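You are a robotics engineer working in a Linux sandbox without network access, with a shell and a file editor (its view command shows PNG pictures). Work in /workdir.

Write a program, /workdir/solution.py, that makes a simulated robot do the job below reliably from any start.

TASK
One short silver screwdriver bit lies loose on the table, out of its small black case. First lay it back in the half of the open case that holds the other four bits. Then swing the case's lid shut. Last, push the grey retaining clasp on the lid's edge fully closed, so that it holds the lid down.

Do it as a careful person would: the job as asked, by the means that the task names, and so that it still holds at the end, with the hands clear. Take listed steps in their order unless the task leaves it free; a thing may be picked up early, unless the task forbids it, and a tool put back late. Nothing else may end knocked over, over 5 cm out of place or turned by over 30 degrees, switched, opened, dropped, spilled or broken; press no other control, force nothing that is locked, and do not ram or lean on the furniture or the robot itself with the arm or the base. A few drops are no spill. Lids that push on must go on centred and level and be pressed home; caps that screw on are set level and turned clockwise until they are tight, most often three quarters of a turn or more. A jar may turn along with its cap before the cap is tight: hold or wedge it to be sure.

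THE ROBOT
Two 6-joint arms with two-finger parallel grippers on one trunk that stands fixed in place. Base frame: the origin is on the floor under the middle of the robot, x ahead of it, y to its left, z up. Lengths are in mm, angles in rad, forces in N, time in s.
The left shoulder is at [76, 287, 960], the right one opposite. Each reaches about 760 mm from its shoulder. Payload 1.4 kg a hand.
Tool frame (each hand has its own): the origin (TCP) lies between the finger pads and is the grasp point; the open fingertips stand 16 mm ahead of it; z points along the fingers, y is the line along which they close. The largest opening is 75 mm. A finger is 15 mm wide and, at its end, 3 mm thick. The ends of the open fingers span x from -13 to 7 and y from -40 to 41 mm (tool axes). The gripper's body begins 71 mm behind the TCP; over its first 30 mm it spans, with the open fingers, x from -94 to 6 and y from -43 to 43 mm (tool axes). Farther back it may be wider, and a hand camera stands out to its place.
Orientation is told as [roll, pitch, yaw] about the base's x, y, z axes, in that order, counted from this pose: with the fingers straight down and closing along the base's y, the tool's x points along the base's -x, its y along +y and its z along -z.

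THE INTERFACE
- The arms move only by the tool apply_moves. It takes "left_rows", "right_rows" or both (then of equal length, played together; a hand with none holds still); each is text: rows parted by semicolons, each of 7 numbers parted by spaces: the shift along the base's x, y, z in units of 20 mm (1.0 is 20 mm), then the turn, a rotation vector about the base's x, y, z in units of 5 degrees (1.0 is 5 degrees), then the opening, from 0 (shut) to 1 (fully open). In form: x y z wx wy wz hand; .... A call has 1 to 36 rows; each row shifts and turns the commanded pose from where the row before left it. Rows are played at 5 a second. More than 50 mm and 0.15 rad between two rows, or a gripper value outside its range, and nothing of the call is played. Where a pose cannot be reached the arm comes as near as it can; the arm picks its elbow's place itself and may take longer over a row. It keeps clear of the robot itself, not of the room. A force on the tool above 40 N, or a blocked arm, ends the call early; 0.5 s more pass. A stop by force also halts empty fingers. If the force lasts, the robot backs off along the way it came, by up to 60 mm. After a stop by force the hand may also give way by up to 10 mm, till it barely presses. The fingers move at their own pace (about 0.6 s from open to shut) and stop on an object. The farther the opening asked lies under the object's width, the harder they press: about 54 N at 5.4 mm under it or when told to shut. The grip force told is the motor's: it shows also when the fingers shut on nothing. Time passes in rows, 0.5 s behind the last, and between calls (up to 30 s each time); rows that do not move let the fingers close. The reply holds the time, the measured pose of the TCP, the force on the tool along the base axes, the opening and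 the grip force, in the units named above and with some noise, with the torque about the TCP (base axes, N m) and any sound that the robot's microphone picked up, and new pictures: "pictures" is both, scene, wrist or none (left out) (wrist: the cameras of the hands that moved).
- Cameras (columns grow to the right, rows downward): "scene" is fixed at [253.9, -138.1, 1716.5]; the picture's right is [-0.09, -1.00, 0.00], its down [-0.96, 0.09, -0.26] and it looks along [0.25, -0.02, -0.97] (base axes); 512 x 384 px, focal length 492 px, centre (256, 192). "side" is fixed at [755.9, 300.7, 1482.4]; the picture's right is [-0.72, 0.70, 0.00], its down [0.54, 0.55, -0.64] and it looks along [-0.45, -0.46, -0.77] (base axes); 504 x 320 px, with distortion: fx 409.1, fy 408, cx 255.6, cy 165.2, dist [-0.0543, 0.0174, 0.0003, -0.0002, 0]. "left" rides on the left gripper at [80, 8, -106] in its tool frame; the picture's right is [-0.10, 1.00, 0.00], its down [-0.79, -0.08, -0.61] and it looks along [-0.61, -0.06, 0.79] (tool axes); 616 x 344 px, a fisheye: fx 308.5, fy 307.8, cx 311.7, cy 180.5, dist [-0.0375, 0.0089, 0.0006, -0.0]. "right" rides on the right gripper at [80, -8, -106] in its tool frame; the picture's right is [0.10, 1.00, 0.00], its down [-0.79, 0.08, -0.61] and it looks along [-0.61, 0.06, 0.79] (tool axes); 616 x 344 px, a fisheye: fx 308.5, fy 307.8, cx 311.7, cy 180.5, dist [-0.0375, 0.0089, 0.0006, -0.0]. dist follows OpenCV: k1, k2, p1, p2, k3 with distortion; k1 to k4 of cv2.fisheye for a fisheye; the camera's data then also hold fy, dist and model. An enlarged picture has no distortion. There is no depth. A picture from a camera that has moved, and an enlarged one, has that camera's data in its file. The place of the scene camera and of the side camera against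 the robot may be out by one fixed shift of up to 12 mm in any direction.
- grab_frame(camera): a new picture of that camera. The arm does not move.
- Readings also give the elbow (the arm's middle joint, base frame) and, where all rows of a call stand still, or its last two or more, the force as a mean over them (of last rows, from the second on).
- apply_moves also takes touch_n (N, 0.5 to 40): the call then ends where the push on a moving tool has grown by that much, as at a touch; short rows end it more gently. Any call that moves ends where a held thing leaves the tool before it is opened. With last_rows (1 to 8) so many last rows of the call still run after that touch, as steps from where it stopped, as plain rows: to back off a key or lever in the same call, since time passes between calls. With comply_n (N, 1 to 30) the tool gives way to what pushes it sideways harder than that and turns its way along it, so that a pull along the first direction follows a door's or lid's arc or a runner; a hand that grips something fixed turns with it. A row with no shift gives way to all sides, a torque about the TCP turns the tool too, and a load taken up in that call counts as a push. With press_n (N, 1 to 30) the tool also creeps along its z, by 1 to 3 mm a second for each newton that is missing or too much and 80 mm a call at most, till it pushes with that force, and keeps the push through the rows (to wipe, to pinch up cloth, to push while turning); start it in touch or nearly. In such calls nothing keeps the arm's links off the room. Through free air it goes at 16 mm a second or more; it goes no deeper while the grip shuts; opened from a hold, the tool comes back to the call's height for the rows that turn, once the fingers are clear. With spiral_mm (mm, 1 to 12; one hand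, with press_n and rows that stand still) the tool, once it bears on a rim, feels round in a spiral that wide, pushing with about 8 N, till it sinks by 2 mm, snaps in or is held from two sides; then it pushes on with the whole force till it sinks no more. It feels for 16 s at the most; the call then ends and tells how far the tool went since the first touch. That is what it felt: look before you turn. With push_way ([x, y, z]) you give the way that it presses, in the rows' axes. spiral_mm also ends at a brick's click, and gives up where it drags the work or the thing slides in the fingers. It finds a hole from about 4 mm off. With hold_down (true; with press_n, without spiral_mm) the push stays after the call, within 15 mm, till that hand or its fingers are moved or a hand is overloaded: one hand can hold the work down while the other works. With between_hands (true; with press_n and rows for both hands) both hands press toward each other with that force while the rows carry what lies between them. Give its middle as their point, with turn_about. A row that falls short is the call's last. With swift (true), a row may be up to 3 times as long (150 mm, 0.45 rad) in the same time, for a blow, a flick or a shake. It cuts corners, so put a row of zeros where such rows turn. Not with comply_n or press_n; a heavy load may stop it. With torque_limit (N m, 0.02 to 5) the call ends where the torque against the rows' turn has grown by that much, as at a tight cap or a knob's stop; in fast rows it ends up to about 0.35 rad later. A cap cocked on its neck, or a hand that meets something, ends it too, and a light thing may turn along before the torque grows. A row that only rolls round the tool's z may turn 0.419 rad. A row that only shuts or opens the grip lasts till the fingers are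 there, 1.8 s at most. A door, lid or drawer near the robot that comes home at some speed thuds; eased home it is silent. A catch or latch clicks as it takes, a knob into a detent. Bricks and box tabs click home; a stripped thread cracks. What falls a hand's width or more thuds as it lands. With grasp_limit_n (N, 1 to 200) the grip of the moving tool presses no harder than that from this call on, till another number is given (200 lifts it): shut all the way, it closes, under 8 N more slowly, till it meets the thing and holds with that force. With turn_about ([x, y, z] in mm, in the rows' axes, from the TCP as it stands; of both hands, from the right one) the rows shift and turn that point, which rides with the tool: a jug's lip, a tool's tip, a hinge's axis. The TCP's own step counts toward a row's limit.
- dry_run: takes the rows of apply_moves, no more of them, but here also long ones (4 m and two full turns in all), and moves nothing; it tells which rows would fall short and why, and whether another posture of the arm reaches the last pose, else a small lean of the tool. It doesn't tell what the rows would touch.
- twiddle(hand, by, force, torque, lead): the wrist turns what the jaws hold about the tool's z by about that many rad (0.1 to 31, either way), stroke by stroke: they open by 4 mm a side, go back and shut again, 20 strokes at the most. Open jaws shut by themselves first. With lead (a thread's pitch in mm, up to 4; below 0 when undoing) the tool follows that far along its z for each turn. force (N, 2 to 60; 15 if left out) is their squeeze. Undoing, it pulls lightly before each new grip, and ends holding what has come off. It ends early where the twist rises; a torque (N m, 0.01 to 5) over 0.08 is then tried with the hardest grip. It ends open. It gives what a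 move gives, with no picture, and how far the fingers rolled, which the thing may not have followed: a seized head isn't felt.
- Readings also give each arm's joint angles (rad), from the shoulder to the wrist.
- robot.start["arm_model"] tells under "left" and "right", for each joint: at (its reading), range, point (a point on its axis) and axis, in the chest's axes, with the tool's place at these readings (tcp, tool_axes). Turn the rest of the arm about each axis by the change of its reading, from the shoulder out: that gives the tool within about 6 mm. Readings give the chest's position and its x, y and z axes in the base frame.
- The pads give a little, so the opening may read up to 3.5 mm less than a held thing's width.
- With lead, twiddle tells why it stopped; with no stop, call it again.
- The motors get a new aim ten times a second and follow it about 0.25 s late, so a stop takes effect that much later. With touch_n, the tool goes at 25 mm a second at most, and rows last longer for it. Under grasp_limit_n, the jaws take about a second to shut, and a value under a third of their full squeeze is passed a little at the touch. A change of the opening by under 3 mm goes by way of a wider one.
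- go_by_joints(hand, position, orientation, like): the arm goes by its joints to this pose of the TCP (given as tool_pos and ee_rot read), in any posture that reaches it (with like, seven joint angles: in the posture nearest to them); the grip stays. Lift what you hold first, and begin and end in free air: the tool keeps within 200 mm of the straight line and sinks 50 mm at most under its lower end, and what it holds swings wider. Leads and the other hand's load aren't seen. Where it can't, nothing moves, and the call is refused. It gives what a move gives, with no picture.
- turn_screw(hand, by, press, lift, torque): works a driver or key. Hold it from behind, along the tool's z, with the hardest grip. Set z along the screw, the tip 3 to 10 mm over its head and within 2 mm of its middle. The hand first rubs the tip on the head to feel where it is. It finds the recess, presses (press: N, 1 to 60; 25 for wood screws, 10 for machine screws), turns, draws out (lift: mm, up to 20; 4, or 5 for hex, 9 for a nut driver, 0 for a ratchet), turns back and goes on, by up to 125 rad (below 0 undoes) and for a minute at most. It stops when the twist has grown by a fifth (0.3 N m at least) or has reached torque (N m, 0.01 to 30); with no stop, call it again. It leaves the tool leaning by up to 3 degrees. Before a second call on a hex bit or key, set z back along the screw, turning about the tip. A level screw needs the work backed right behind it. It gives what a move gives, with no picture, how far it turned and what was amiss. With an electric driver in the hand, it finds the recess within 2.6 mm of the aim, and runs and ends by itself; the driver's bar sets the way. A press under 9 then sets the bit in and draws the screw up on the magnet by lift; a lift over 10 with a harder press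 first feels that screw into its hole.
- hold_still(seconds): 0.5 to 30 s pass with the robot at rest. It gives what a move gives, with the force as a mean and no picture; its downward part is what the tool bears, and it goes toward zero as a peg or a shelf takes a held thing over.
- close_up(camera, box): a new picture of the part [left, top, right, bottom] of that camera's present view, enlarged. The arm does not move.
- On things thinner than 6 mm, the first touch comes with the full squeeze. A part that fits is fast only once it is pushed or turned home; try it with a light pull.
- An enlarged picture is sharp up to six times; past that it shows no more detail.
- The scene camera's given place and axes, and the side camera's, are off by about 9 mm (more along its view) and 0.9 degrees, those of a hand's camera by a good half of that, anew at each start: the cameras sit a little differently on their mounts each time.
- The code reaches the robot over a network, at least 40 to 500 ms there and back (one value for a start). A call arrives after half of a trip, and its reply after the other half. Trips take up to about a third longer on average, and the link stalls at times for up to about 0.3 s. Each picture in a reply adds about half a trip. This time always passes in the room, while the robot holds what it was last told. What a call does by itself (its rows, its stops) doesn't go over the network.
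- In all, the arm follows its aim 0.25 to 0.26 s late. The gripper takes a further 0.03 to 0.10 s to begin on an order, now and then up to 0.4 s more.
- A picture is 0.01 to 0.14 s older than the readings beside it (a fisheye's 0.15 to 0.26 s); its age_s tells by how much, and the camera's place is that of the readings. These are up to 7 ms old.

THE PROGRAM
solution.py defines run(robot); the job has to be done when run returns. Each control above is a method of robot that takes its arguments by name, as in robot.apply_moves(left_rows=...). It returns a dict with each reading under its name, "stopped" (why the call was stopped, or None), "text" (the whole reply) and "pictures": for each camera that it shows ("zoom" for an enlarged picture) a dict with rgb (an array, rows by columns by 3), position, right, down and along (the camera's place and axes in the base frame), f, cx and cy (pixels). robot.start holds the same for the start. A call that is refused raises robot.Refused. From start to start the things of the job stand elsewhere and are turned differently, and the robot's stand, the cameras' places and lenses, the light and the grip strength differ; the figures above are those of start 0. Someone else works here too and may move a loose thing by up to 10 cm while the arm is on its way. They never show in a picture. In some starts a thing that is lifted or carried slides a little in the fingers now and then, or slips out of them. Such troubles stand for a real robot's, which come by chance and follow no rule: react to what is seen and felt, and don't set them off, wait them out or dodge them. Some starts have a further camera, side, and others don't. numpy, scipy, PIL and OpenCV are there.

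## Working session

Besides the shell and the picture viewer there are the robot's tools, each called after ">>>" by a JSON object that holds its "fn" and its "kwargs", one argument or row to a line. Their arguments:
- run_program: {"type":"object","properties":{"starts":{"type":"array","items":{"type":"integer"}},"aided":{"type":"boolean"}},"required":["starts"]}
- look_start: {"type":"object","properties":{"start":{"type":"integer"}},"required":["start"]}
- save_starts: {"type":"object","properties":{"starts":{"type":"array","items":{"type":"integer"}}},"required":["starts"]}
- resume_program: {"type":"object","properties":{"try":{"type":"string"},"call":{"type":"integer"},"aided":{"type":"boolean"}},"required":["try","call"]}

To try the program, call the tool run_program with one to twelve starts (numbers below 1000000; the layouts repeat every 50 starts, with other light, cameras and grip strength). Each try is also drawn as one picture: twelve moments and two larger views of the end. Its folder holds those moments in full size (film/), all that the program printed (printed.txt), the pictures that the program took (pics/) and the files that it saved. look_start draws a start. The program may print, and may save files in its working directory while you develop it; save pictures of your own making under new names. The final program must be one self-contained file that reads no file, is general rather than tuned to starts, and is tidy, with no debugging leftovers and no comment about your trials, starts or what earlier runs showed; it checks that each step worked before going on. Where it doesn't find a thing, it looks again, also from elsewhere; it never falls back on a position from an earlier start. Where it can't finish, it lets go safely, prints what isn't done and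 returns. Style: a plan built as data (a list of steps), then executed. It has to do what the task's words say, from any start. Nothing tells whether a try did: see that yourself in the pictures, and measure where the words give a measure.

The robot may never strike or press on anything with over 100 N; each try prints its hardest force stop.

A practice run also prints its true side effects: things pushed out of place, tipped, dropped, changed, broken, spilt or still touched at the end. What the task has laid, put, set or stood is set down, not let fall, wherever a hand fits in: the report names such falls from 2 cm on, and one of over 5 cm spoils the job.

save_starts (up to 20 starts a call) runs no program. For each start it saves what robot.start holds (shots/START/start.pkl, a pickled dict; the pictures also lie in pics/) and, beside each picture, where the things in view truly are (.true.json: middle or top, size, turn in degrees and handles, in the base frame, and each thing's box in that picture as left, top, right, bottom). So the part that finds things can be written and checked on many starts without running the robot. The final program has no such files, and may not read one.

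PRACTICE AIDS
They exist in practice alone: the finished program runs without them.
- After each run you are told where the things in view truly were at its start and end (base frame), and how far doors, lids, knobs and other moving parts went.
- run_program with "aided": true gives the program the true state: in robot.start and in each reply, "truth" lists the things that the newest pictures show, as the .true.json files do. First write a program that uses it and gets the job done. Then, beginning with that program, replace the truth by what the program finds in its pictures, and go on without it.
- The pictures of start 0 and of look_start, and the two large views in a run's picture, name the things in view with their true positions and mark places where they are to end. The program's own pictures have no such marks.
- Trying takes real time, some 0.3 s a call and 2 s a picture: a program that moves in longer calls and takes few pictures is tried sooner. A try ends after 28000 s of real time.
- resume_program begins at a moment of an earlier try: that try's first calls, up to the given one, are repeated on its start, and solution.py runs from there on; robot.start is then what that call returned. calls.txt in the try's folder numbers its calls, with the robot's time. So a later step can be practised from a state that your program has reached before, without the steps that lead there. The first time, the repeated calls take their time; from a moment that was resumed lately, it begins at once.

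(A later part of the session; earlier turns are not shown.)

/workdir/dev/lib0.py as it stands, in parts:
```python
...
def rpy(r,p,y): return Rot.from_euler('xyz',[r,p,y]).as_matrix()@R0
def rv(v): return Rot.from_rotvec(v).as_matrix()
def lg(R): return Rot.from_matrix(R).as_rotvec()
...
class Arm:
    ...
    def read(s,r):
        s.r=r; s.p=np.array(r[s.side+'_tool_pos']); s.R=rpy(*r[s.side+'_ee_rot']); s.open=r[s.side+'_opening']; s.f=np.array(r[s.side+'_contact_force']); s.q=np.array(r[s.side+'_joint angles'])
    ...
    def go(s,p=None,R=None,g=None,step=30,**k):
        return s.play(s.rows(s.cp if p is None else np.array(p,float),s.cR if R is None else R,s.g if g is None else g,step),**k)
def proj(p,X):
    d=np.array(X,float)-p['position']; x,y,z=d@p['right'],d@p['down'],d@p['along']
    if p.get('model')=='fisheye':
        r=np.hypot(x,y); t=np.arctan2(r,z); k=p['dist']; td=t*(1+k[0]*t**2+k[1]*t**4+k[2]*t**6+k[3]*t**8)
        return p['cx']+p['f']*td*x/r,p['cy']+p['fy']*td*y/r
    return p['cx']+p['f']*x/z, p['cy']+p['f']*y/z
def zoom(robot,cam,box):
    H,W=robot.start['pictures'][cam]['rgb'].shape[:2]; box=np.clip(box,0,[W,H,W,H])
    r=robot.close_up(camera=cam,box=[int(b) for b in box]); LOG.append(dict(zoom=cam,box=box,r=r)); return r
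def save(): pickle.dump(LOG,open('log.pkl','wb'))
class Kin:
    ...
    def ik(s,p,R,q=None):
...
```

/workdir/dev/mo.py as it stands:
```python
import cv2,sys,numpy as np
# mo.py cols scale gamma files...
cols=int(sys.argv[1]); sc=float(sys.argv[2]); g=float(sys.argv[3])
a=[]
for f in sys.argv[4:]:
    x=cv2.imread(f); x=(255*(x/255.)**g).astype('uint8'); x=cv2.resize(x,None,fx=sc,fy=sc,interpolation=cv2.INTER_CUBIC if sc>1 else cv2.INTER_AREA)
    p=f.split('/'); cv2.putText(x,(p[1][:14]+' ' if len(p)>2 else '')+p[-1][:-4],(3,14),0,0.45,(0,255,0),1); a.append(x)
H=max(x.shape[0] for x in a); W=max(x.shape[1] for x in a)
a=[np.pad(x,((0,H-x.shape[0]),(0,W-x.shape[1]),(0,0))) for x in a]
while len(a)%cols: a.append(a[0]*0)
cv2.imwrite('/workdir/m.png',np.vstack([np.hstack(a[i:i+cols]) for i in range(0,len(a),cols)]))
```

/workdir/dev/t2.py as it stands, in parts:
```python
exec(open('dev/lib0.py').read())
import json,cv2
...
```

```bash
cd /workdir; cat > dev/vis0.py <<'E'
import cv2
from scipy import ndimage as ndi
class View:
    def __init__(s,pic):
        s.rgb=pic['rgb'].astype(np.float32); s.pos=np.array(pic['position'],float)
        s.R=Rot.from_matrix(np.array([pic['right'],pic['down'],pic['along']],float).T).as_matrix()
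        s.f=np.array([pic['f'],pic.get('fy',pic['f'])]); s.c=np.array([pic['cx'],pic['cy']])-0.5
        s.model=pic.get('model'); s.dist=pic.get('dist'); s.h,s.w=s.rgb.shape[:2]
        r,g,b=s.rgb.transpose(2,0,1); warm=r-b
        tan=(r>1.25*b)&(r>70)&(g>0.72*r)
        s.tab=np.median(s.rgb[tan],0) if tan.sum()>200 else np.array([170.,140,105])
        s.warm=(r-0.85*b)/(s.tab[0]-0.85*s.tab[2]); s.lum=g/s.tab[1]
    def pix(s,X):
        xy=X[...,:2]/np.maximum(X[...,2:],1e-3)
        if s.model=='fisheye':
            r=np.maximum(np.linalg.norm(X[...,:2],axis=-1,keepdims=True),1e-9); t=np.arctan2(r,X[...,2:])
            xy=X[...,:2]/r*t*(1+sum(k*t**(2*i+2) for i,k in enumerate(s.dist)))
        elif s.model:
            r2=(xy**2).sum(-1,keepdims=True); xy=xy*(1+s.dist[0]*r2+s.dist[1]*r2**2)
        return xy*s.f+s.c
    def ray(s,uv):
        xy=(np.asarray(uv,float)-s.c)/s.f; rd=np.maximum(np.linalg.norm(xy,axis=-1,keepdims=True),1e-9)
        if s.model=='fisheye':
            t=rd.copy()
            for _ in range(6): t=rd/(1+sum(k*t**(2*i+2) for i,k in enumerate(s.dist)))
            return np.concatenate([xy/rd*np.sin(t),np.cos(t)],-1)
        if s.model:
            r=rd.copy()
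            for _ in range(6): r=rd/(1+s.dist[0]*r**2+s.dist[1]*r**4)
            xy=xy*r/rd
        d=np.concatenate([xy,np.ones_like(rd)],-1); return d/np.linalg.norm(d,axis=-1,keepdims=True)
    def at(s,img,uv):
        return ndi.map_coordinates(img,[uv[...,1],uv[...,0]],order=1,mode='nearest')
def prism(x0,x1,y0,y1,z0,z1,c=0.0):
    if c: o=[(x0+c,y0),(x1-c,y0),(x1-.3*c,y0+.3*c),(x1,y0+c),(x1,y1-c),(x1-.3*c,y1-.3*c),(x1-c,y1),(x0+c,y1),(x0+.3*c,y1-.3*c),(x0,y1-c),(x0,y0+c),(x0+.3*c,y0+.3*c)]
    else: o=[(x0,y0),(x1,y0),(x1,y1),(x0,y1)]
    return np.array([(x,y,z) for z in (z0,z1) for x,y in o],float)
def outline(solids,R,t,step=2.0):
    "edge samples (solid, i, j, s) on the silhouettes"
    N=[]; 
    for V in solids:
        X=V@R.T+t; n=(X[:,:2]/X[:,2:]).astype(np.float32); h=cv2.convexHull(n,returnPoints=False)[:,0]; N.append((n,h))
    out=[]
    for k,(n,h) in enumerate(N):
        for i,j in zip(h,np.roll(h,-1)):
            L=np.linalg.norm(solids[k][i]-solids[k][j]); m=int(L/step)
            if np.linalg.norm(n[i]-n[j])*t[2]<3: continue
            for a in (np.arange(m)+.5)/max(m,1):
                X=((1-a)*solids[k][i]+a*solids[k][j])@R.T+t; q=(float(X[0]/X[2]),float(X[1]/X[2]))
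                if all(cv2.pointPolygonTest(n2[h2],q,True)<-2.5/X[2] for k2,(n2,h2) in enumerate(N) if k2!=k): out.append((k,i,j,a))
    return out
E
cat > dev/ba.py <<'E'
exec(open('dev/lib0.py').read()); exec(open('dev/vis0.py').read())
from scipy.optimize import least_squares
np.set_printoptions(precision=2,suppress=True,linewidth=200)
names='L W0 W1 H z0 c l0 l1 lH lz0 cw c1 cz0 cz1 kw k1 kz0 kz1'.split()
P0=np.array([52.5,-33,33,18,0,4,35,101,18,0,27,124,14,16,15,-37,8,13])
def solids(P):
    d=dict(zip(names,P))
    return [prism(-d['L'],d['L'],d['W0'],d['W1'],d['z0'],d['H'],d['c']),prism(-d['L'],d['L'],d['l0'],d['l1'],d['lz0'],d['lH'],d['c']),
      prism(-d['cw'],d['cw'],101,d['c1'],d['cz0'],d['cz1']),prism(-d['kw'],d['kw'],d['k1'],-32,d['kz0'],d['kz1']),prism(-35,35,30,38,16,20)]
def pts(S,E):
    A=np.array([S[k][i] for k,i,j,a in E]);B=np.array([S[k][j] for k,i,j,a in E]);a=np.array([e[3] for e in E])[:,None]
    return A*(1-a)+B*a,(B-A)/np.linalg.norm(B-A,axis=1)[:,None]
def match(v,S,R,t,rng):
    E=outline(S,R,t); X,T=pts(S,E); u=v.pix(X@R.T+t); d=v.pix((X+.1*T)@R.T+t)-u; d/=np.linalg.norm(d,axis=1)[:,None]; n=np.c_[d[:,1],-d[:,0]]
    s=np.arange(-rng-5,rng+5.01,.5); uv=u[:,None]+s[None,:,None]*n[:,None]
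    pr=sum(v.at(v.warm,uv+k*d[:,None]) for k in (-1.5,0,1.5))/3
    g=ndi.gaussian_filter1d(pr,2,axis=1,order=1)[:,10:-10]*2; ins=pr[:,2:-18]; ou=pr[:,18:-2]
    sc=g*(ins<0.4)*(ou>0.45); k=sc.argmax(1); I=np.arange(len(k)); k=np.clip(k,1,sc.shape[1]-2)
    a,b,c=g[I,k-1],g[I,k],g[I,k+1]; off=s[10+k]+.5*np.clip(.5*(a-c)/(a-2*b+c-1e-9),-1,1)
    ok=(sc[I,k]>0.06)&(u.min(1)>3)&(u[:,0]<v.w-3)&(u[:,1]<v.h-3)
    return [e for e,o in zip(E,ok) if o],(u+off[:,None]*n)[ok],n[ok]
def coarse(v,S,R,t):
    best=None; k=4; dark=cv2.resize(np.clip(1-2*np.clip(v.warm,0,1),-1,1),None,fx=1/k,fy=1/k,interpolation=cv2.INTER_AREA); pad=35
    dark=np.pad(dark,pad)
    for yaw in (-6,-3,0,3,6):
      for sc in (.92,1,1.08):
        R2=R@rv([0,0,np.radians(yaw)]); m=np.zeros((v.h//k,v.w//k),np.uint8)
        for V in S: cv2.fillConvexPoly(m,cv2.convexHull(np.round(v.pix(V@R2.T+t*sc)/k).astype(np.int32)),1)
        T=(cv2.dilate(m,np.ones((7,7)))*-1.+2*m)-cv2.erode(m,np.ones((7,7)))*0.8
        r=cv2.matchTemplate(dark,T.astype(np.float32),cv2.TM_CCORR)/np.abs(T).sum(); _,mx,_,l=cv2.minMaxLoc(r)
        if best is None or mx>best[0]: best=(mx,R2,t*sc,(np.array(l)-pad)*k)
    mx,R2,t2,sh=best; c=R2@[0,35,10]+t2; a=c/np.linalg.norm(c); b=v.ray(v.pix(c)+sh); Q=rv(np.cross(a,b))
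    return Q@R2,Q@t2,mx
V=[]
for run,org,sel in (('004_start0',[550,0,800],None),('005_start16',[450,0,800],[0,3]),('007_start17',[450,-50,800],[0,2,3,4,5,6,7,8])):
    import glob,json
    fs=sorted(glob.glob(f'runs/{run}/pics/*zoom.png'))
    for i,f in enumerate(fs):
        if sel is not None and i not in sel: continue
        pic=json.load(open(f[:-3]+'json')); pic['rgb']=cv2.imread(f)[:,:,::-1]; v=View(pic); R=v.R.T; t=v.R.T@(org-v.pos)
        S=solids(P0); R,t,mx=coarse(v,S,R,t)
        for rng in (14,8,5,3):
            E,U,n=match(v,S,R,t,rng); X,_=pts(S,E)
            r=least_squares(lambda x:np.r_[((v.pix(X@(R@rv(x[:3])).T+t+x[3:])-U)*n).sum(1),x[:3]*20],np.zeros(6),loss='cauchy',f_scale=rng/4)
            R=R@rv(r.x[:3]); t=t+r.x[3:]
        V.append([v,R,t,f,org]); print(f,round(mx,2),len(E),np.median(np.abs(r.fun)).round(2))
P=P0.astype(float)
w=np.full(len(P),.3); w[[names.index(k) for k in ('L','H','W1')]]=[30,30,3]
for it in range(3):
    S=solids(P); M=[match(v,S,R,t,5 if it==0 else 3) for v,R,t,_,_ in V]
    def res(x):
        S=solids(x[:len(P)]); o=[(x[:len(P)]-P0)*w]
        for i,((v,R,t,_,_),(E,U,n)) in enumerate(zip(V,M)):
            y=x[len(P)+6*i:][:6]; X,_=pts(S,E); o.append(((v.pix(X@(R@rv(y[:3])).T+t+y[3:])-U)*n).sum(1))
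        return np.concatenate(o)
    r=least_squares(res,np.r_[P,np.zeros(6*len(V))],loss='cauchy',f_scale=.7,x_scale='jac',max_nfev=15); P=r.x[:len(P)]
    for i,z in enumerate(V): y=r.x[len(P)+6*i:][:6]; z[1]=z[1]@rv(y[:3]); z[2]=z[2]+y[3:]
    print(dict(zip(names,P.round(2).tolist())),np.median(np.abs(r.fun)))
for v,R,t,f,org in V: print(f,'campos err',(-R.T@t+org-v.pos),'rot err',np.degrees(lg(R.T@v.R.T)))
pickle.dump([(f,R,t) for v,R,t,f,o in V],open('dev/poses.pkl','wb'))
ims=[]
for v,R,t,f,_ in [V[i] for i in (2,6,8,11)]:
    im=cv2.resize((255*(v.rgb[:,:,::-1]/255)**.6).astype('uint8'),None,fx=1.5,fy=1.5)
    S=solids(P); E=outline(S,R,t,1); X,_=pts(S,E)
    for u in v.pix(X@R.T+t): cv2.circle(im,tuple(np.round((u+.5)*1.5-.5).astype(int)),0,(0,255,0),-1)
    ims.append(im[150:750])
cv2.imwrite('m.png',np.vstack([np.hstack(ims[:2]),np.hstack(ims[2:])]))
E
time python3 dev/ba.py
```

```text
runs/004_start0/pics/001_zoom.png 0.52 245 0.17
runs/004_start0/pics/002_zoom.png 0.59 224 0.1
runs/005_start16/pics/037_zoom.png 0.52 195 0.19
runs/005_start16/pics/041_zoom.png 0.44 131 0.04
runs/007_start17/pics/006_zoom.png 0.57 205 0.46
runs/007_start17/pics/013_zoom.png 0.58 195 0.1
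runs/007_start17/pics/016_zoom.png 0.63 233 0.23
runs/007_start17/pics/020_zoom.png 0.54 193 0.1
runs/007_start17/pics/025_zoom.png 0.59 215 0.12
runs/007_start17/pics/028_zoom.png 0.53 181 0.08
runs/007_start17/pics/032_zoom.png 0.62 233 0.2
runs/007_start17/pics/036_zoom.png 0.61 193 0.07
{'L': 52.58, 'W0': -33.0, 'W1': 32.49, 'H': 18.0, 'z0': 1.48, 'c': 3.85, 'l0': 37.12, 'l1': 102.45, 'lH': 17.96, 'lz0': 1.47, 'cw': 27.03, 'c1': 123.81, 'cz0': 14.13, 'cz1': 16.05, 'kw': 15.0, 'k1': -36.55, 'kz0': 1.81, 'kz1': 13.83} 0.09547746212378616
{'L': 52.5, 'W0': -32.86, 'W1': 32.98, 'H': 18.0, 'z0': 2.39, 'c': 4.18, 'l0': 36.33, 'l1': 102.24, 'lH': 18.08, 'lz0': 2.32, 'cw': 27.01, 'c1': 123.43, 'cz0': 14.8, 'cz1': 16.27, 'kw': 15.06, 'k1': -36.83, 'kz0': 7.65, 'kz1': 12.03} 0.08048730248934535
{'L': 52.5, 'W0': -32.87, 'W1': 32.98, 'H': 18.0, 'z0': 2.32, 'c': 4.12, 'l0': 36.31, 'l1': 102.25, 'lH': 18.07, 'lz0': 2.27, 'cw': 27.01, 'c1': 123.44, 'cz0': 14.75, 'cz1': 16.25, 'kw': 15.0, 'k1': -36.86, 'kz0': 7.61, 'kz1': 11.97} 0.07712111462289963
runs/004_start0/pics/001_zoom.png campos err [3.33 3.04 8.49] rot err [0.25 1.39 0.62]
runs/004_start0/pics/002_zoom.png campos err [7.56 7.22 6.53] rot err [-0.29  0.13 -0.02]
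runs/005_start16/pics/037_zoom.png campos err [-0.53 -3.56  3.14] rot err [-1.52 -1.82 -0.85]
runs/005_start16/pics/041_zoom.png campos err [-0.47 -3.44  2.77] rot err [-1.63 -1.9  -0.76]
runs/007_start17/pics/006_zoom.png campos err [14.06  0.49 -2.37] rot err [-1.56  1.27 -4.53]
runs/007_start17/pics/013_zoom.png campos err [13.46  1.84 -2.37] rot err [-1.7   1.19 -4.6 ]
runs/007_start17/pics/016_zoom.png campos err [ 9.83  6.62 -0.79] rot err [-2.    1.55 -4.32]
runs/007_start17/pics/020_zoom.png campos err [13.36  0.22 -2.08] rot err [-1.53  2.51 -4.12]
runs/007_start17/pics/025_zoom.png campos err [0.94 6.94 5.77] rot err [0.04 1.33 0.06]
runs/007_start17/pics/028_zoom.png campos err [-3.13  4.02  5.23] rot err [ 0.2   1.08 -0.45]
runs/007_start17/pics/032_zoom.png campos err [-1.85  0.37  3.45] rot err [ 0.62  1.07 -0.18]
runs/007_start17/pics/036_zoom.png campos err [-2.04  7.55  4.29] rot err [-0.21  1.21 -0.36]
real	0m10.367s
user	0m12.472s
sys	0m0.871s
```

View /workdir/m.png

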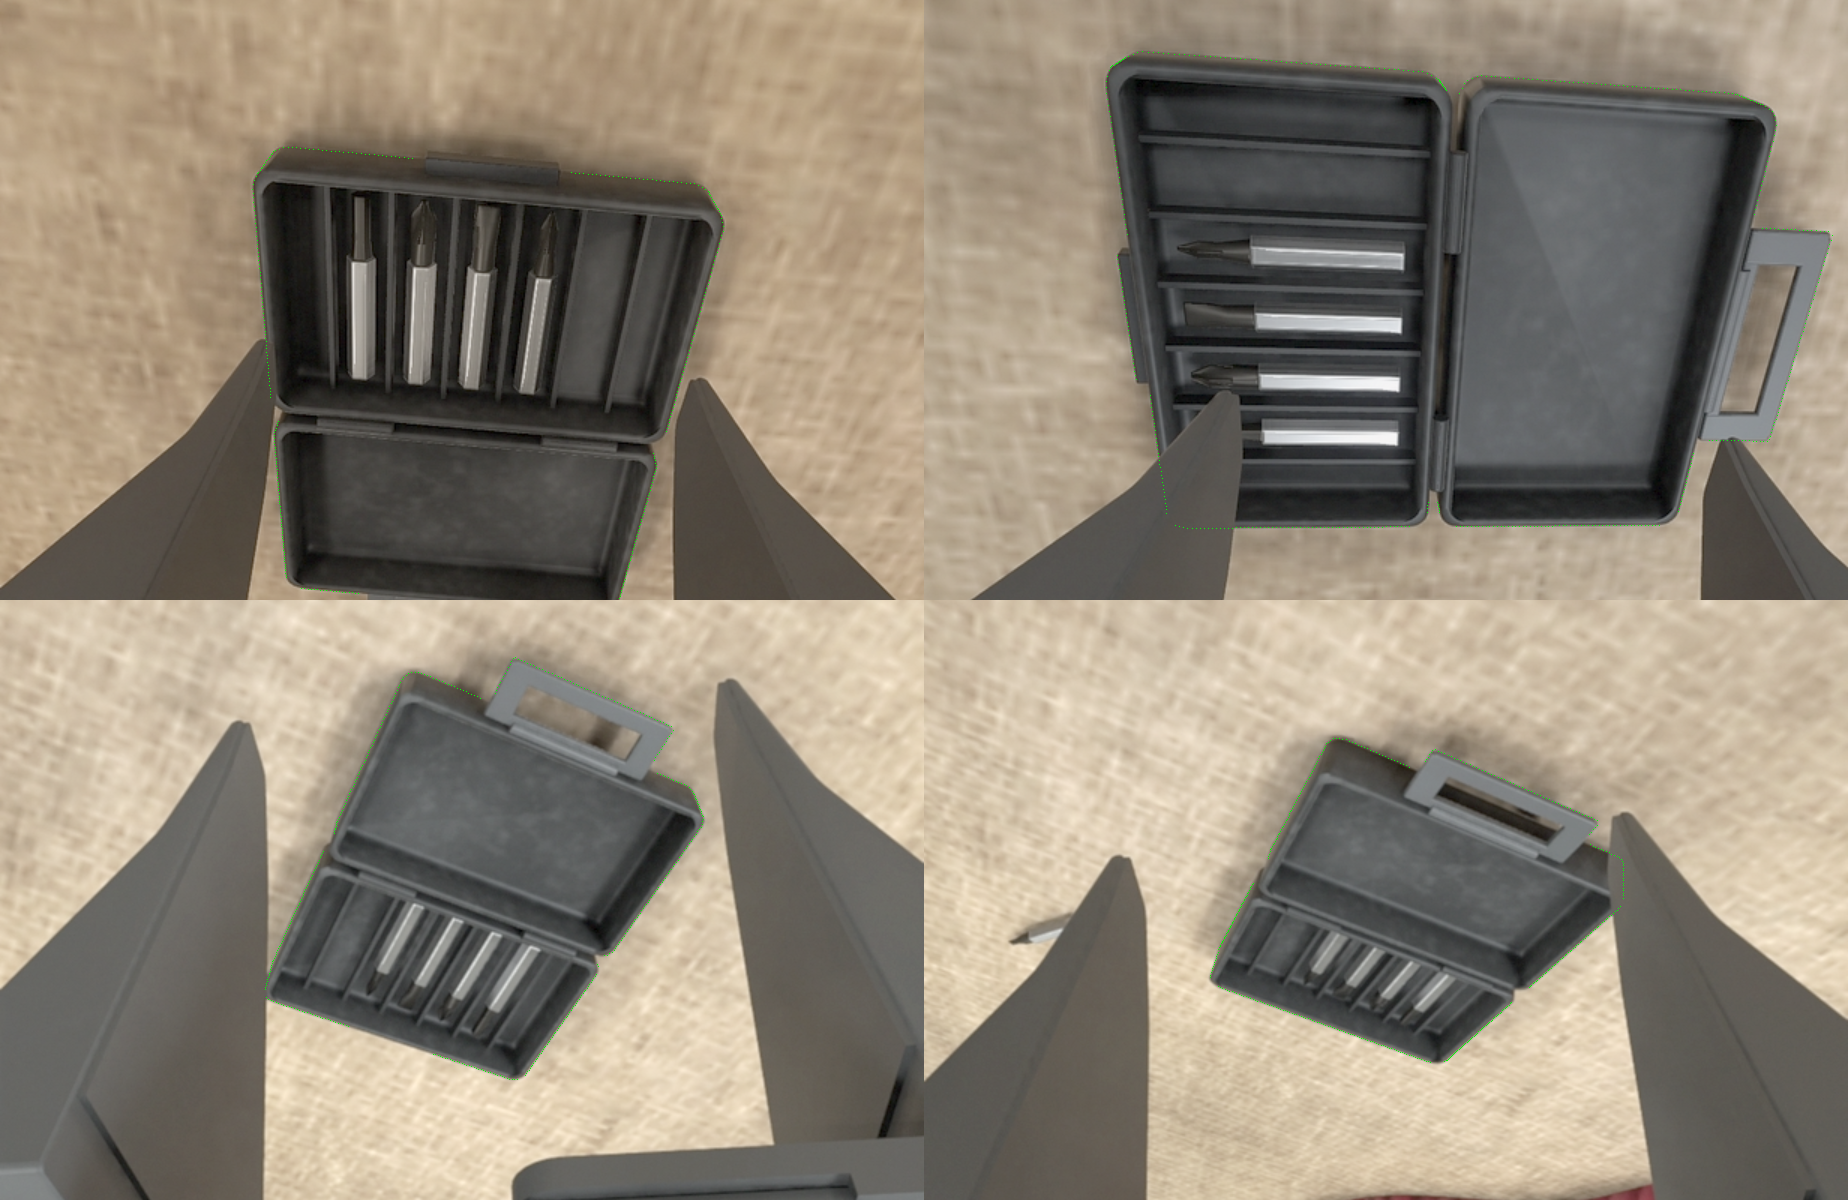

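```bash
cd /workdir; cat > dev/t3.py <<'E'
exec(open('dev/lib0.py').read()); exec(open('dev/vis0.py').read())
import json
np.set_printoptions(precision=2,suppress=True,linewidth=200)
V=[]
for f,R,t in pickle.load(open('dev/poses.pkl','rb')):
    pic=json.load(open(f[:-3]+'json')); pic['rgb']=cv2.imread(f)[:,:,::-1]; V.append((View(pic),R,t))
def rect(i,xs,ys,z):
    v,R,t=V[i]; X=np.stack(np.broadcast_arrays(xs[None,:],ys[:,None],z),-1).astype(float); return v.at(v.lum,v.pix(X@R.T+t))
xs=np.arange(-45,-19,.1)
for z in np.arange(4,14.1,1):
    P=[rect(i,xs,np.arange(-15,15.),z).mean(0) for i in (0,1,2,4,6,7)]
    P=[p-ndi.gaussian_filter1d(p,12) for p in P]; P=[p/p.std() for p in P]; m=np.mean(P,0); print(z,m.std().round(2),xs[m[:130].argmax()].round(1),xs[130+m[130:].argmax()].round(1))
xs=np.arange(-60,60,1/6);ys=np.arange(-42,128,1/6)
im=np.hstack([rect(0,xs,ys,18.),rect(0,xs,ys,7.)]); im=(255*np.clip(im*1.3,0,1)**.7).astype('uint8'); im=cv2.cvtColor(im,cv2.COLOR_GRAY2BGR)
for o in (0,720):
  for y in range(-40,128,10): cv2.line(im,(o,(y+42)*6),(o+25,(y+42)*6),(0,255,0)); cv2.putText(im,str(y),(o+2,(y+42)*6-2),0,.4,(0,255,255)); cv2.line(im,(o+350,(y+42)*6),(o+370,(y+42)*6),(0,255,0))
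  for x in range(-50,60,10): cv2.line(im,(o+(x+60)*6,0),(o+(x+60)*6,25),(0,255,0)); cv2.putText(im,str(x),(o+(x+60)*6+2,12),0,.4,(0,255,255))
cv2.imwrite('m.png',im)
E
python3 dev/t3.py
```

```text
4.0 0.63 -36.3 -20.8
5.0 0.6 -39.0 -21.1
6.0 0.47 -37.0 -21.6
7.0 0.46 -37.4 -22.2
8.0 0.7 -37.6 -22.5
9.0 0.88 -37.8 -22.7
10.0 0.83 -37.6 -22.4
11.0 0.68 -38.4 -22.8
12.0 0.61 -38.6 -23.6
13.0 0.59 -38.8 -23.9
14.0 0.58 -39.0 -24.2
```

View /workdir/m.png

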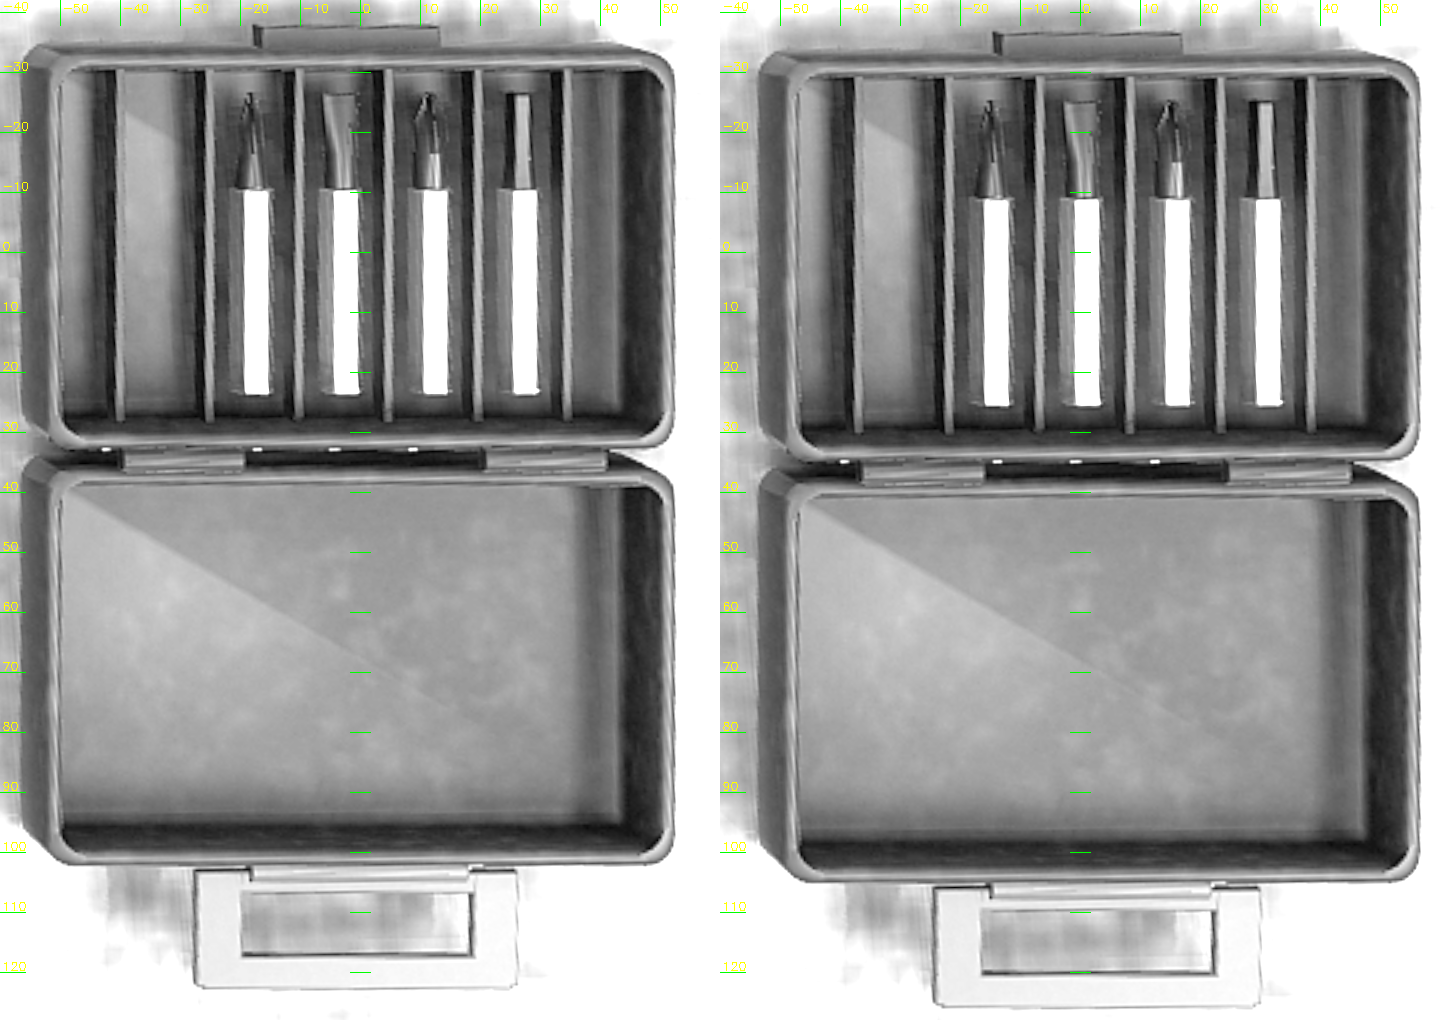

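```bash
cd /workdir
cat > dev/e3.py <<'E'
def run(robot):
    A=Arm(robot,'right'); d=np.radians; S=robot.start['pictures']['scene']
    p=np.array([520,-250,1050.]); los=p-S['position']; los/=np.linalg.norm(los)
    z=np.cross(los,[0,-1,0]); z/=np.linalg.norm(z); z*=np.sign(z[0])
    A.go([400,-250,1000],rpy(0,d(-40),0))
    for k,g in (('x',0.3),('x',0),('y',0.3)):
        R=np.c_[los,np.cross(z,los),z] if k=='x' else np.c_[np.cross(los,z),los,z]
        A.go(p,R,g); A.go(); u,v=proj(S,A.p-A.R[:,2]*35); zoom(robot,'scene',[u-70,v-55,u+70,v+55])
    A.go([400,-250,1000],rpy(0,d(-40),0))
    A.go([400,-250,860],rpy(0,0,0))
    for g in (1,0.5,0.0):
        A.go(g=g); A.go(); A.go(pictures='wrist'); zoom(robot,'right',[200,90,440,250])
    save()
E
cat dev/lib0.py dev/e3.py > solution.py
```

```text
(no output)
```

>>> {"fn": "run_program", "kwargs": {
  "starts": [0]
}}

```text
start 0: the program ran to its end; ended at 25 s after 24 calls; force stops 0; side effects: none; picture: runs/008_start0/film.png
truly, at the start (base frame, mm): narrow slotted bit middle [567.0, -169.0, 803.0], turned -10.0 degrees; bit case top [550.0, 0.0, 803.0], turned -90.0 degrees; bit case lid middle [550.0, 69.0, 805.0], turned to -0.0 degrees (shut 180.0, open 0.0); bit case clasp middle [550.0, 114.0, 815.0], turned to -0.0 degrees (shut 90.0, open 0.0); small cross-head bit middle [535.0, 0.0, 807.0], turned -90.0 degrees; wide slotted bit middle [550.0, 0.0, 807.0], turned -90.0 degrees; bit case middle [550.0, -2.0, 809.0], turned -90.0 degrees; large cross-head bit middle [565.0, 0.0, 807.0], turned -90.0 degrees; hex bit middle [580.0, 0.0, 807.0], turned -90.0 degrees
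truly, at the end (base frame, mm): narrow slotted bit middle [567.0, -169.0, 803.0], turned -10.0 degrees; bit case top [550.0, 0.0, 803.0], turned -90.0 degrees; bit case lid middle [550.0, 69.0, 805.0], turned to -0.0 degrees (shut 180.0, open 0.0); bit case clasp middle [550.0, 114.0, 815.0], turned to -0.0 degrees (shut 90.0, open 0.0); small cross-head bit middle [535.0, 0.0, 807.0], turned -90.0 degrees; bit case middle [550.0, -2.0, 809.0], turned -90.0 degrees; wide slotted bit middle [550.0, 0.0, 807.0], turned -90.0 degrees; large cross-head bit middle [565.0, 0.0, 807.0], turned -90.0 degrees; hex bit middle [580.0, 0.0, 807.0], turned -90.0 degrees; guitar tone knob middle [720.0, -283.0, 853.0], turned to 150.0 degrees (shut 0.0, open 300.0); guitar volume knob middle [748.0, -299.0, 853.0], turned to 0.0 degrees (shut 0.0, open 300.0); pickup selector switch middle [778.0, -313.0, 858.0], turned to -28.0 degrees (shut -28.0, open 28.0)
truly, parts that move: bit case lid turns from 180 (shut) to 0 (open) degrees: -0 at the start, -0 to -0 on the way, -0 at the end; bit case clasp turns from 90 (shut) to 0 (open) degrees: -0 at the start, -0 to -0 on the way, -0 at the end; guitar tone knob turns from 0 (shut) to 300 (open) degrees: 150 at the start, 150 to 150 on the way, 150 at the end; guitar volume knob turns from 0 (shut) to 300 (open) degrees: 0 at the start, 0 to 0 on the way, 0 at the end; pickup selector switch turns from -28 (shut) to 28 (open) degrees: -28 at the start, -28 to -28 on the way, -28 at the end
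right t 2.2 cmd [ 400. -250. 1000.] err [-0.7 -1.  -0.8] rot [0.1 0.3 0.2] f [ 3.  -0.8  1.7] open 75.1 None
right t 5.0 cmd [ 520. -250. 1050.] err [-7.5  0.8 -2.9] rot [0.6 3.5 0.1] f [-5.  -0.5  1.5] open 22.2 None
right t 5.8 cmd [ 520. -250. 1050.] err [-7.5  0.6 -2.8] rot [0.6 3.5 0.1] f [-3.1  0.5  2. ] open 22.2 None
right t 6.9 cmd [ 520. -250. 1050.] err [-7.1  0.4 -3.6] rot [0.7 3.5 0. ] f [-2.5  0.3  2. ] open 0.1 None
right t 7.7 cmd [ 520. -250. 1050.] err [-7.1  0.4 -3.6] rot [0.7 3.5 0. ] f [-2.9 -1.   1.5] open 0.1 None
right t 9.2 cmd [ 520. -250. 1050.] err [-6.5 -0.7  1.2] rot [67.5  2.2 23.7] f [-2.6 -1.4  0.4] open 21.9 None
right t 10.0 cmd [ 520. -250. 1050.] err [-6.5 -0.6  1.2] rot [67.5  2.2 23.7] f [-3.  -1.2  1.2] open 21.9 None
right t 14.2 cmd [ 400. -250. 1000.] err [-6.2  0.6  0.1] rot [ 47.2   2.7 -52.5] f [ 0.7 -0.4 -0.5] open 21.9 None
right t 16.0 cmd [ 400. -250.  860.] err [-6.5 -0.3  2.7] rot [  2.9   2.6 -71.1] f [-6.   0.3 -0.7] open 21.9 None
right t 17.6 cmd [ 400. -250.  860.] err [-6.3 -0.1  2.8] rot [  2.9   2.5 -71.1] f [-0.2 -0.2  0.4] open 75.0 None
right t 18.4 cmd [ 400. -250.  860.] err [-6.3 -0.1  2.8] rot [  2.9   2.5 -71.1] f [ 0.1 -0.4 -0.2] open 75.0 None
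right t 19.2 cmd [ 400. -250.  860.] err [-6.3 -0.1  2.8] rot [  2.9   2.5 -71.1] f [ 0.8 -0.1 -0.1] open 75.0 None
right t 20.3 cmd [ 400. -250.  860.] err [-6.3 -0.1  2.8] rot [  2.9   2.5 -71.1] f [ 0.6 -0.1 -0.4] open 38.2 None
right t 21.1 cmd [ 400. -250.  860.] err [-6.3 -0.1  2.8] rot [  2.9   2.5 -71.1] f [-0.5 -0.6  0.2] open 38.2 None
right t 21.9 cmd [ 400. -250.  860.] err [-6.3 -0.1  2.8] rot [  2.9   2.5 -71.1] f [0.2 1.1 0.8] open 38.2 None
right t 23.1 cmd [ 400. -250.  860.] err [-6.3 -0.1  2.8] rot [  2.9   2.5 -71.1] f [0.5 0.  0.6] open 0.0 None
right t 24.0 cmd [ 400. -250.  860.] err [-6.3 -0.1  2.8] rot [  2.9   2.5 -71.1] f [ 0.1 -0.1  0.4] open 0.0 None
right t 24.8 cmd [ 400. -250.  860.] err [-6.3 -0.1  2.8] rot [  2.9   2.5 -71.1] f [-0.4 -0.8  0.3] open 0.0 None
```

```bash
cd /workdir; cat > dev/t4.py <<'E'
exec(open('dev/lib0.py').read()); exec(open('dev/vis0.py').read())
L=pickle.load(open('runs/008_start0/log.pkl','rb')); ims=[]
for i,l in enumerate(L):
    if l.get('zoom')=='scene':
        r=L[i-1]['r']; p=np.array(r['right_tool_pos']); R=rpy(*r['right_ee_rot']); v=View(l['r']['pictures']['zoom'])
        ax=1 if len(ims)<2 else 0
        a=np.arange(-60,40,.2) if ax==0 else np.arange(-50,50,.2); z=np.arange(-100,40,.2)
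        X=p+a[None,:,None]*R[:,ax]+z[:,None,None]*R[:,2]; im=v.at(v.lum,v.pix((X-v.pos)@v.R))
        im=cv2.cvtColor((255*np.clip(im,0,1)**.7).astype('uint8'),cv2.COLOR_GRAY2BGR)
        for k in range(0,700,50): cv2.line(im,(0,k),(500,k),(0,120,0)); cv2.putText(im,str(round(z[k])),(0,k+12),0,.4,(0,255,255))
        for k in range(0,500,50): cv2.line(im,(k,0),(k,700),(0,120,0)); cv2.putText(im,str(round(a[k])),(k+2,690),0,.4,(0,0,255))
        ims.append(im)
cv2.imwrite('m.png',np.hstack(ims))
E
python3 dev/t4.py
```

```text
(no output)
```

View /workdir/m.png

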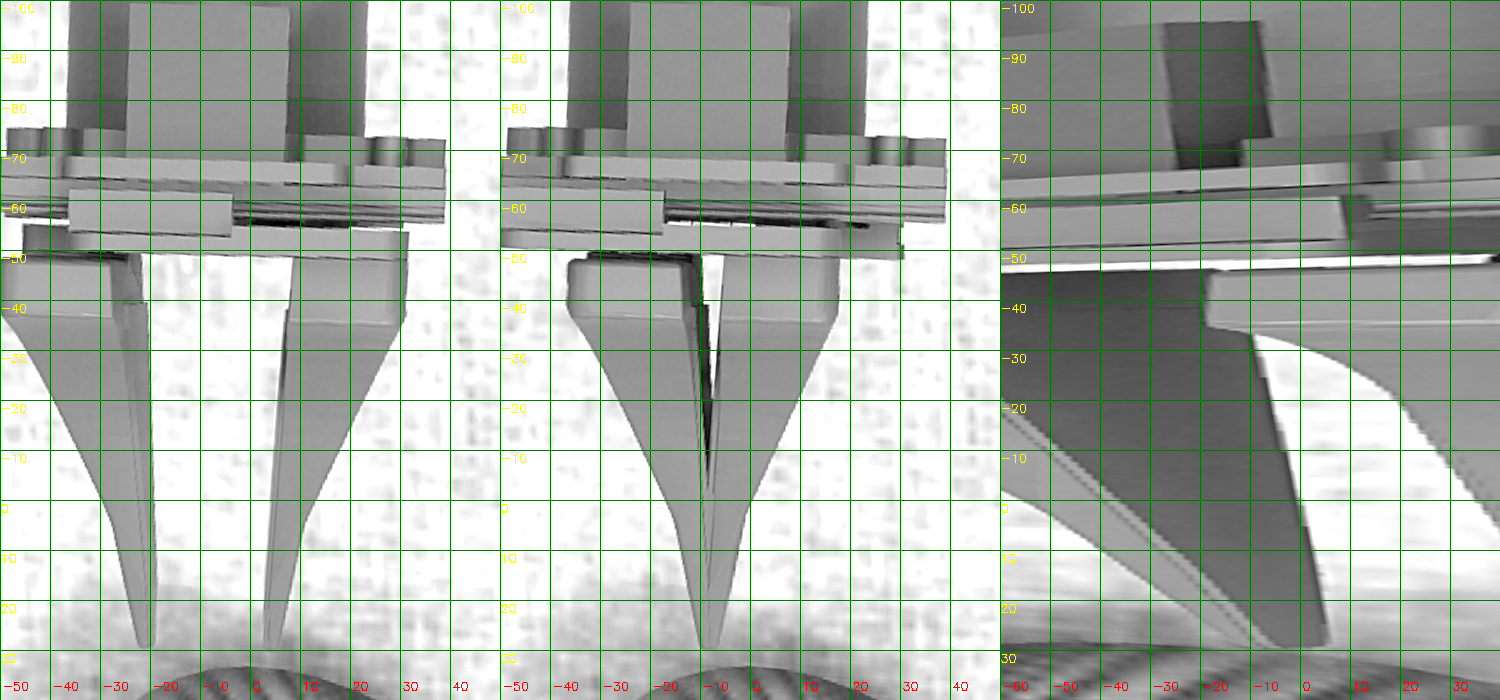

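```bash
cd /workdir
cat > dev/t5.py <<'E'
exec(open('dev/lib0.py').read())
np.set_printoptions(precision=1,suppress=True,linewidth=200)
st=pickle.load(open('shots/16/start.pkl','rb')); K=Kin(st,'right'); prev=None
for l in pickle.load(open('runs/005_start16/log.pkl','rb')):
    if 'side' in l:
        r=l['r']; qm=np.array(r['right_joint angles'])[K.k]; q1,_=K.ik(l['cp'],l['cR'],qm); q2,_=K.ik(np.array(r['right_tool_pos']),rpy(*r['right_ee_rot']),qm)
        if prev is not None: print('dcmd',(q1-prev[0])*1000,'dq',(q2-prev[1])*1000,'lag',(q1-q2)*1000)
        prev=q1,q2
E
python3 dev/t5.py | sed 's/  */ /g'
```

```text
dcmd [-0. -0. 0. -0. -0. -0.] dq [-0.2 1.3 -1.1 0.2 -0.9 -1.2] lag [ -1.4 11.2 -12.5 -1.8 1.9 -4.8]
dcmd [-0. 0. 0. -0. -0. -0.] dq [-0.1 0.4 -0.6 0.2 0. -0.1] lag [ -1.4 10.8 -11.9 -2. 1.9 -4.8]
dcmd [ -1.7 8. -11.8 3.8 -0. -1.7] dq [-2. 3.8 -7.9 0.1 -0.8 -2. ] lag [ -1. 15. -15.8 1.7 2.7 -4.4]
dcmd [ -1.7 8.1 -12.1 4. -0. -1.7] dq [ -0.6 11.1 -14.4 0.6 0.9 -0.6] lag [ -2.1 12. -13.5 5.1 1.7 -5.5]
dcmd [ -1.6 8.1 -12.2 4.1 -0. -1.6] dq [ -3.3 7.8 -14.1 3.6 -1.3 -3.3] lag [ -0.4 12.3 -11.6 5.6 3. -3.8]
dcmd [ -1.6 8.1 -12.2 4.1 -0. -1.6] dq [ -1. 8.8 -11.2 4.2 0.9 -1. ] lag [ -1. 11.7 -12.6 5.5 2.2 -4.4]
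dcmd [ -1.6 8.3 -12.5 4.3 -0. -1.6] dq [ -1.7 10. -12.6 2.7 -0. -1.7] lag [ -0.9 10. -12.6 7.1 2.2 -4.3]
dcmd [ -1.6 8.3 -12.7 4.4 0. -1.6] dq [ -2.3 7.1 -14.6 4.9 0.9 -2.3] lag [ -0.2 11.2 -10.6 6.6 1.2 -3.6]
dcmd [ 1.6 -8.3 12.5 -4.2 0. 1.6] dq [-0.3 -0.9 0.7 -1.5 -0.9 -0.3] lag [ 1.7 3.8 1.2 3.9 2.1 -1.7]
dcmd [ 1.6 -8.2 12.5 -4.3 0. 1.6] dq [ 1.8 0.1 6.6 1.4 -0.5 -0.2] lag [ 1.5 -4.5 7.2 -1.7 2.7 0.1]
dcmd [ 1.6 -8.2 12.4 -4.2 -0. 1.6] dq [ 1.2 -3.2 20.2 -5.9 2.1 1.2] lag [ 1.9 -9.6 -0.7 -0. 0.6 0.5]
dcmd [ 1.6 -8.1 12.2 -4.1 -0. 1.6] dq [ 0.4 -5.8 8.8 -2.1 -1.8 -0.6] lag [ 3.2 -11.9 2.7 -2. 2.3 2.8]
dcmd [ 1.7 -8.1 12. -4. -0. 1.7] dq [ 1.4 -7.8 13.1 -4.4 0.4 1.4] lag [ 3.4 -12.1 1.6 -1.6 1.9 3. ]
dcmd [ 1.7 -8. 11.9 -3.9 0. 1.7] dq [ -0.4 -12.7 18.1 -6.2 -0.4 -0.4] lag [ 5.5 -7.4 -4.5 0.8 2.3 5.1]
dcmd [ 1.7 -7.9 11.7 -3.8 -0. 1.7] dq [ 1.6 -5.3 6.7 -1.4 -0. 1.6] lag [ 5.5 -10. 0.5 -1.6 2.3 5.1]
dcmd [ 1.7 -7.9 11.6 -3.7 0. 1.7] dq [ 3. -7.1 11.3 -2.4 0.9 1. ] lag [ 4.3 -10.8 0.7 -2.9 1.5 5.8]
dcmd [ 0. -0.3 -7.5 7.8 0. 0. ] dq [ 0.1 -3.9 1.8 -0.6 0.9 0.1] lag [ 4.2 -7.2 -8.6 5.4 0.5 5.8]
dcmd [ 0. 0.1 -8. 7.9 0.1 0. ] dq [ 0.6 0.9 -1.6 5.1 -2.3 0.6] lag [ 3.6 -8. -15. 8.3 2.9 5.2]
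dcmd [ 0. -0. -7.9 7.9 0. 0. ] dq [ 0.9 -1.3 -7.1 5.8 0.9 0.9] lag [ 2.7 -6.7 -15.7 10.4 2. 4.3]
dcmd [ 0. 0. -8. 7.9 -0. -0. ] dq [-0.3 -0.4 -3.4 5.6 0.9 -0.2] lag [ 3. -6.3 -20.3 12.8 1.1 4.6]
dcmd [-0. -0.1 -7.8 7.9 -0.1 -0. ] dq [ 0.1 0.6 -16.9 12.7 0.5 0.1] lag [ 2.9 -7. -11.2 7.9 0.6 4.5]
dcmd [ 0. 0.4 -8.4 8.1 0. 0. ] dq [-0.8 -1.4 -6.3 8.5 -1.8 -0.8] lag [ 3.7 -5.2 -13.4 7.5 2.4 5.3]
dcmd [-0. -0.2 8.2 -8. -0.1 -0. ] dq [ 0.1 -0.3 0.1 -2. 0. 1. ] lag [ 3.7 -5.1 -5.2 1.5 2.3 4.3]
dcmd [-0. -0. 8. -8. 0. -0.] dq [ 0.5 0.7 1. -3.9 0. 0.5] lag [ 3.2 -5.9 1.8 -2.6 2.3 3.8]
dcmd [-0. -0.1 8.1 -8. -0. -0. ] dq [ -1. -1.4 16. -14.5 0. -1. ] lag [ 4.2 -4.5 -6.2 4. 2.3 4.8]
dcmd [ 0. 0. 7.9 -7.9 0. 0. ] dq [ 1.3 2. 6.2 -5.9 -0.1 2.3] lag [ 2.9 -6.5 -4.5 2. 2.4 2.5]
dcmd [-0. 0.2 7.7 -7.9 0. -0. ] dq [ 0.5 -0.3 1.2 -4. 1.8 -0.5] lag [ 2.4 -6. 2. -1.8 0.5 3. ]
dcmd [ 0. 0.1 7.7 -7.9 -0. 0. ] dq [ 0.5 -0.7 13.8 -12.2 -1.8 0.5] lag [ 1.9 -5.2 -4. 2.5 2.3 2.5]
dcmd [-0. 0.3 7.6 -7.8 0. -0. ] dq [-1.4 1.2 2.7 -5.8 1.4 -1.4] lag [ 3.3 -6.2 0.8 0.4 1. 3.9]
dcmd [ 0. 0.3 7.5 -7.8 -0. 0. ] dq [ -0.4 -1.1 13. -10.1 -1.4 -0.4] lag [ 3.7 -4.8 -4.6 2.7 2.3 4.3]
dcmd [ 365.2 802.4 -1165.7 245.3 0.1 -420.5] dq [ 365. 658.8 -907.5 219.4 0.7 -410.9] lag [ 3.9 138.8 -262.8 28.6 1.7 -5.4]
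dcmd [ -0. -80.8 242.6 -43.9 -0.1 0.2] dq [ 2.4 32. 42.7 -44.9 -0.7 -2.8] lag [ 1.5 25.9 -63. 29.7 2.3 -2.4]
```

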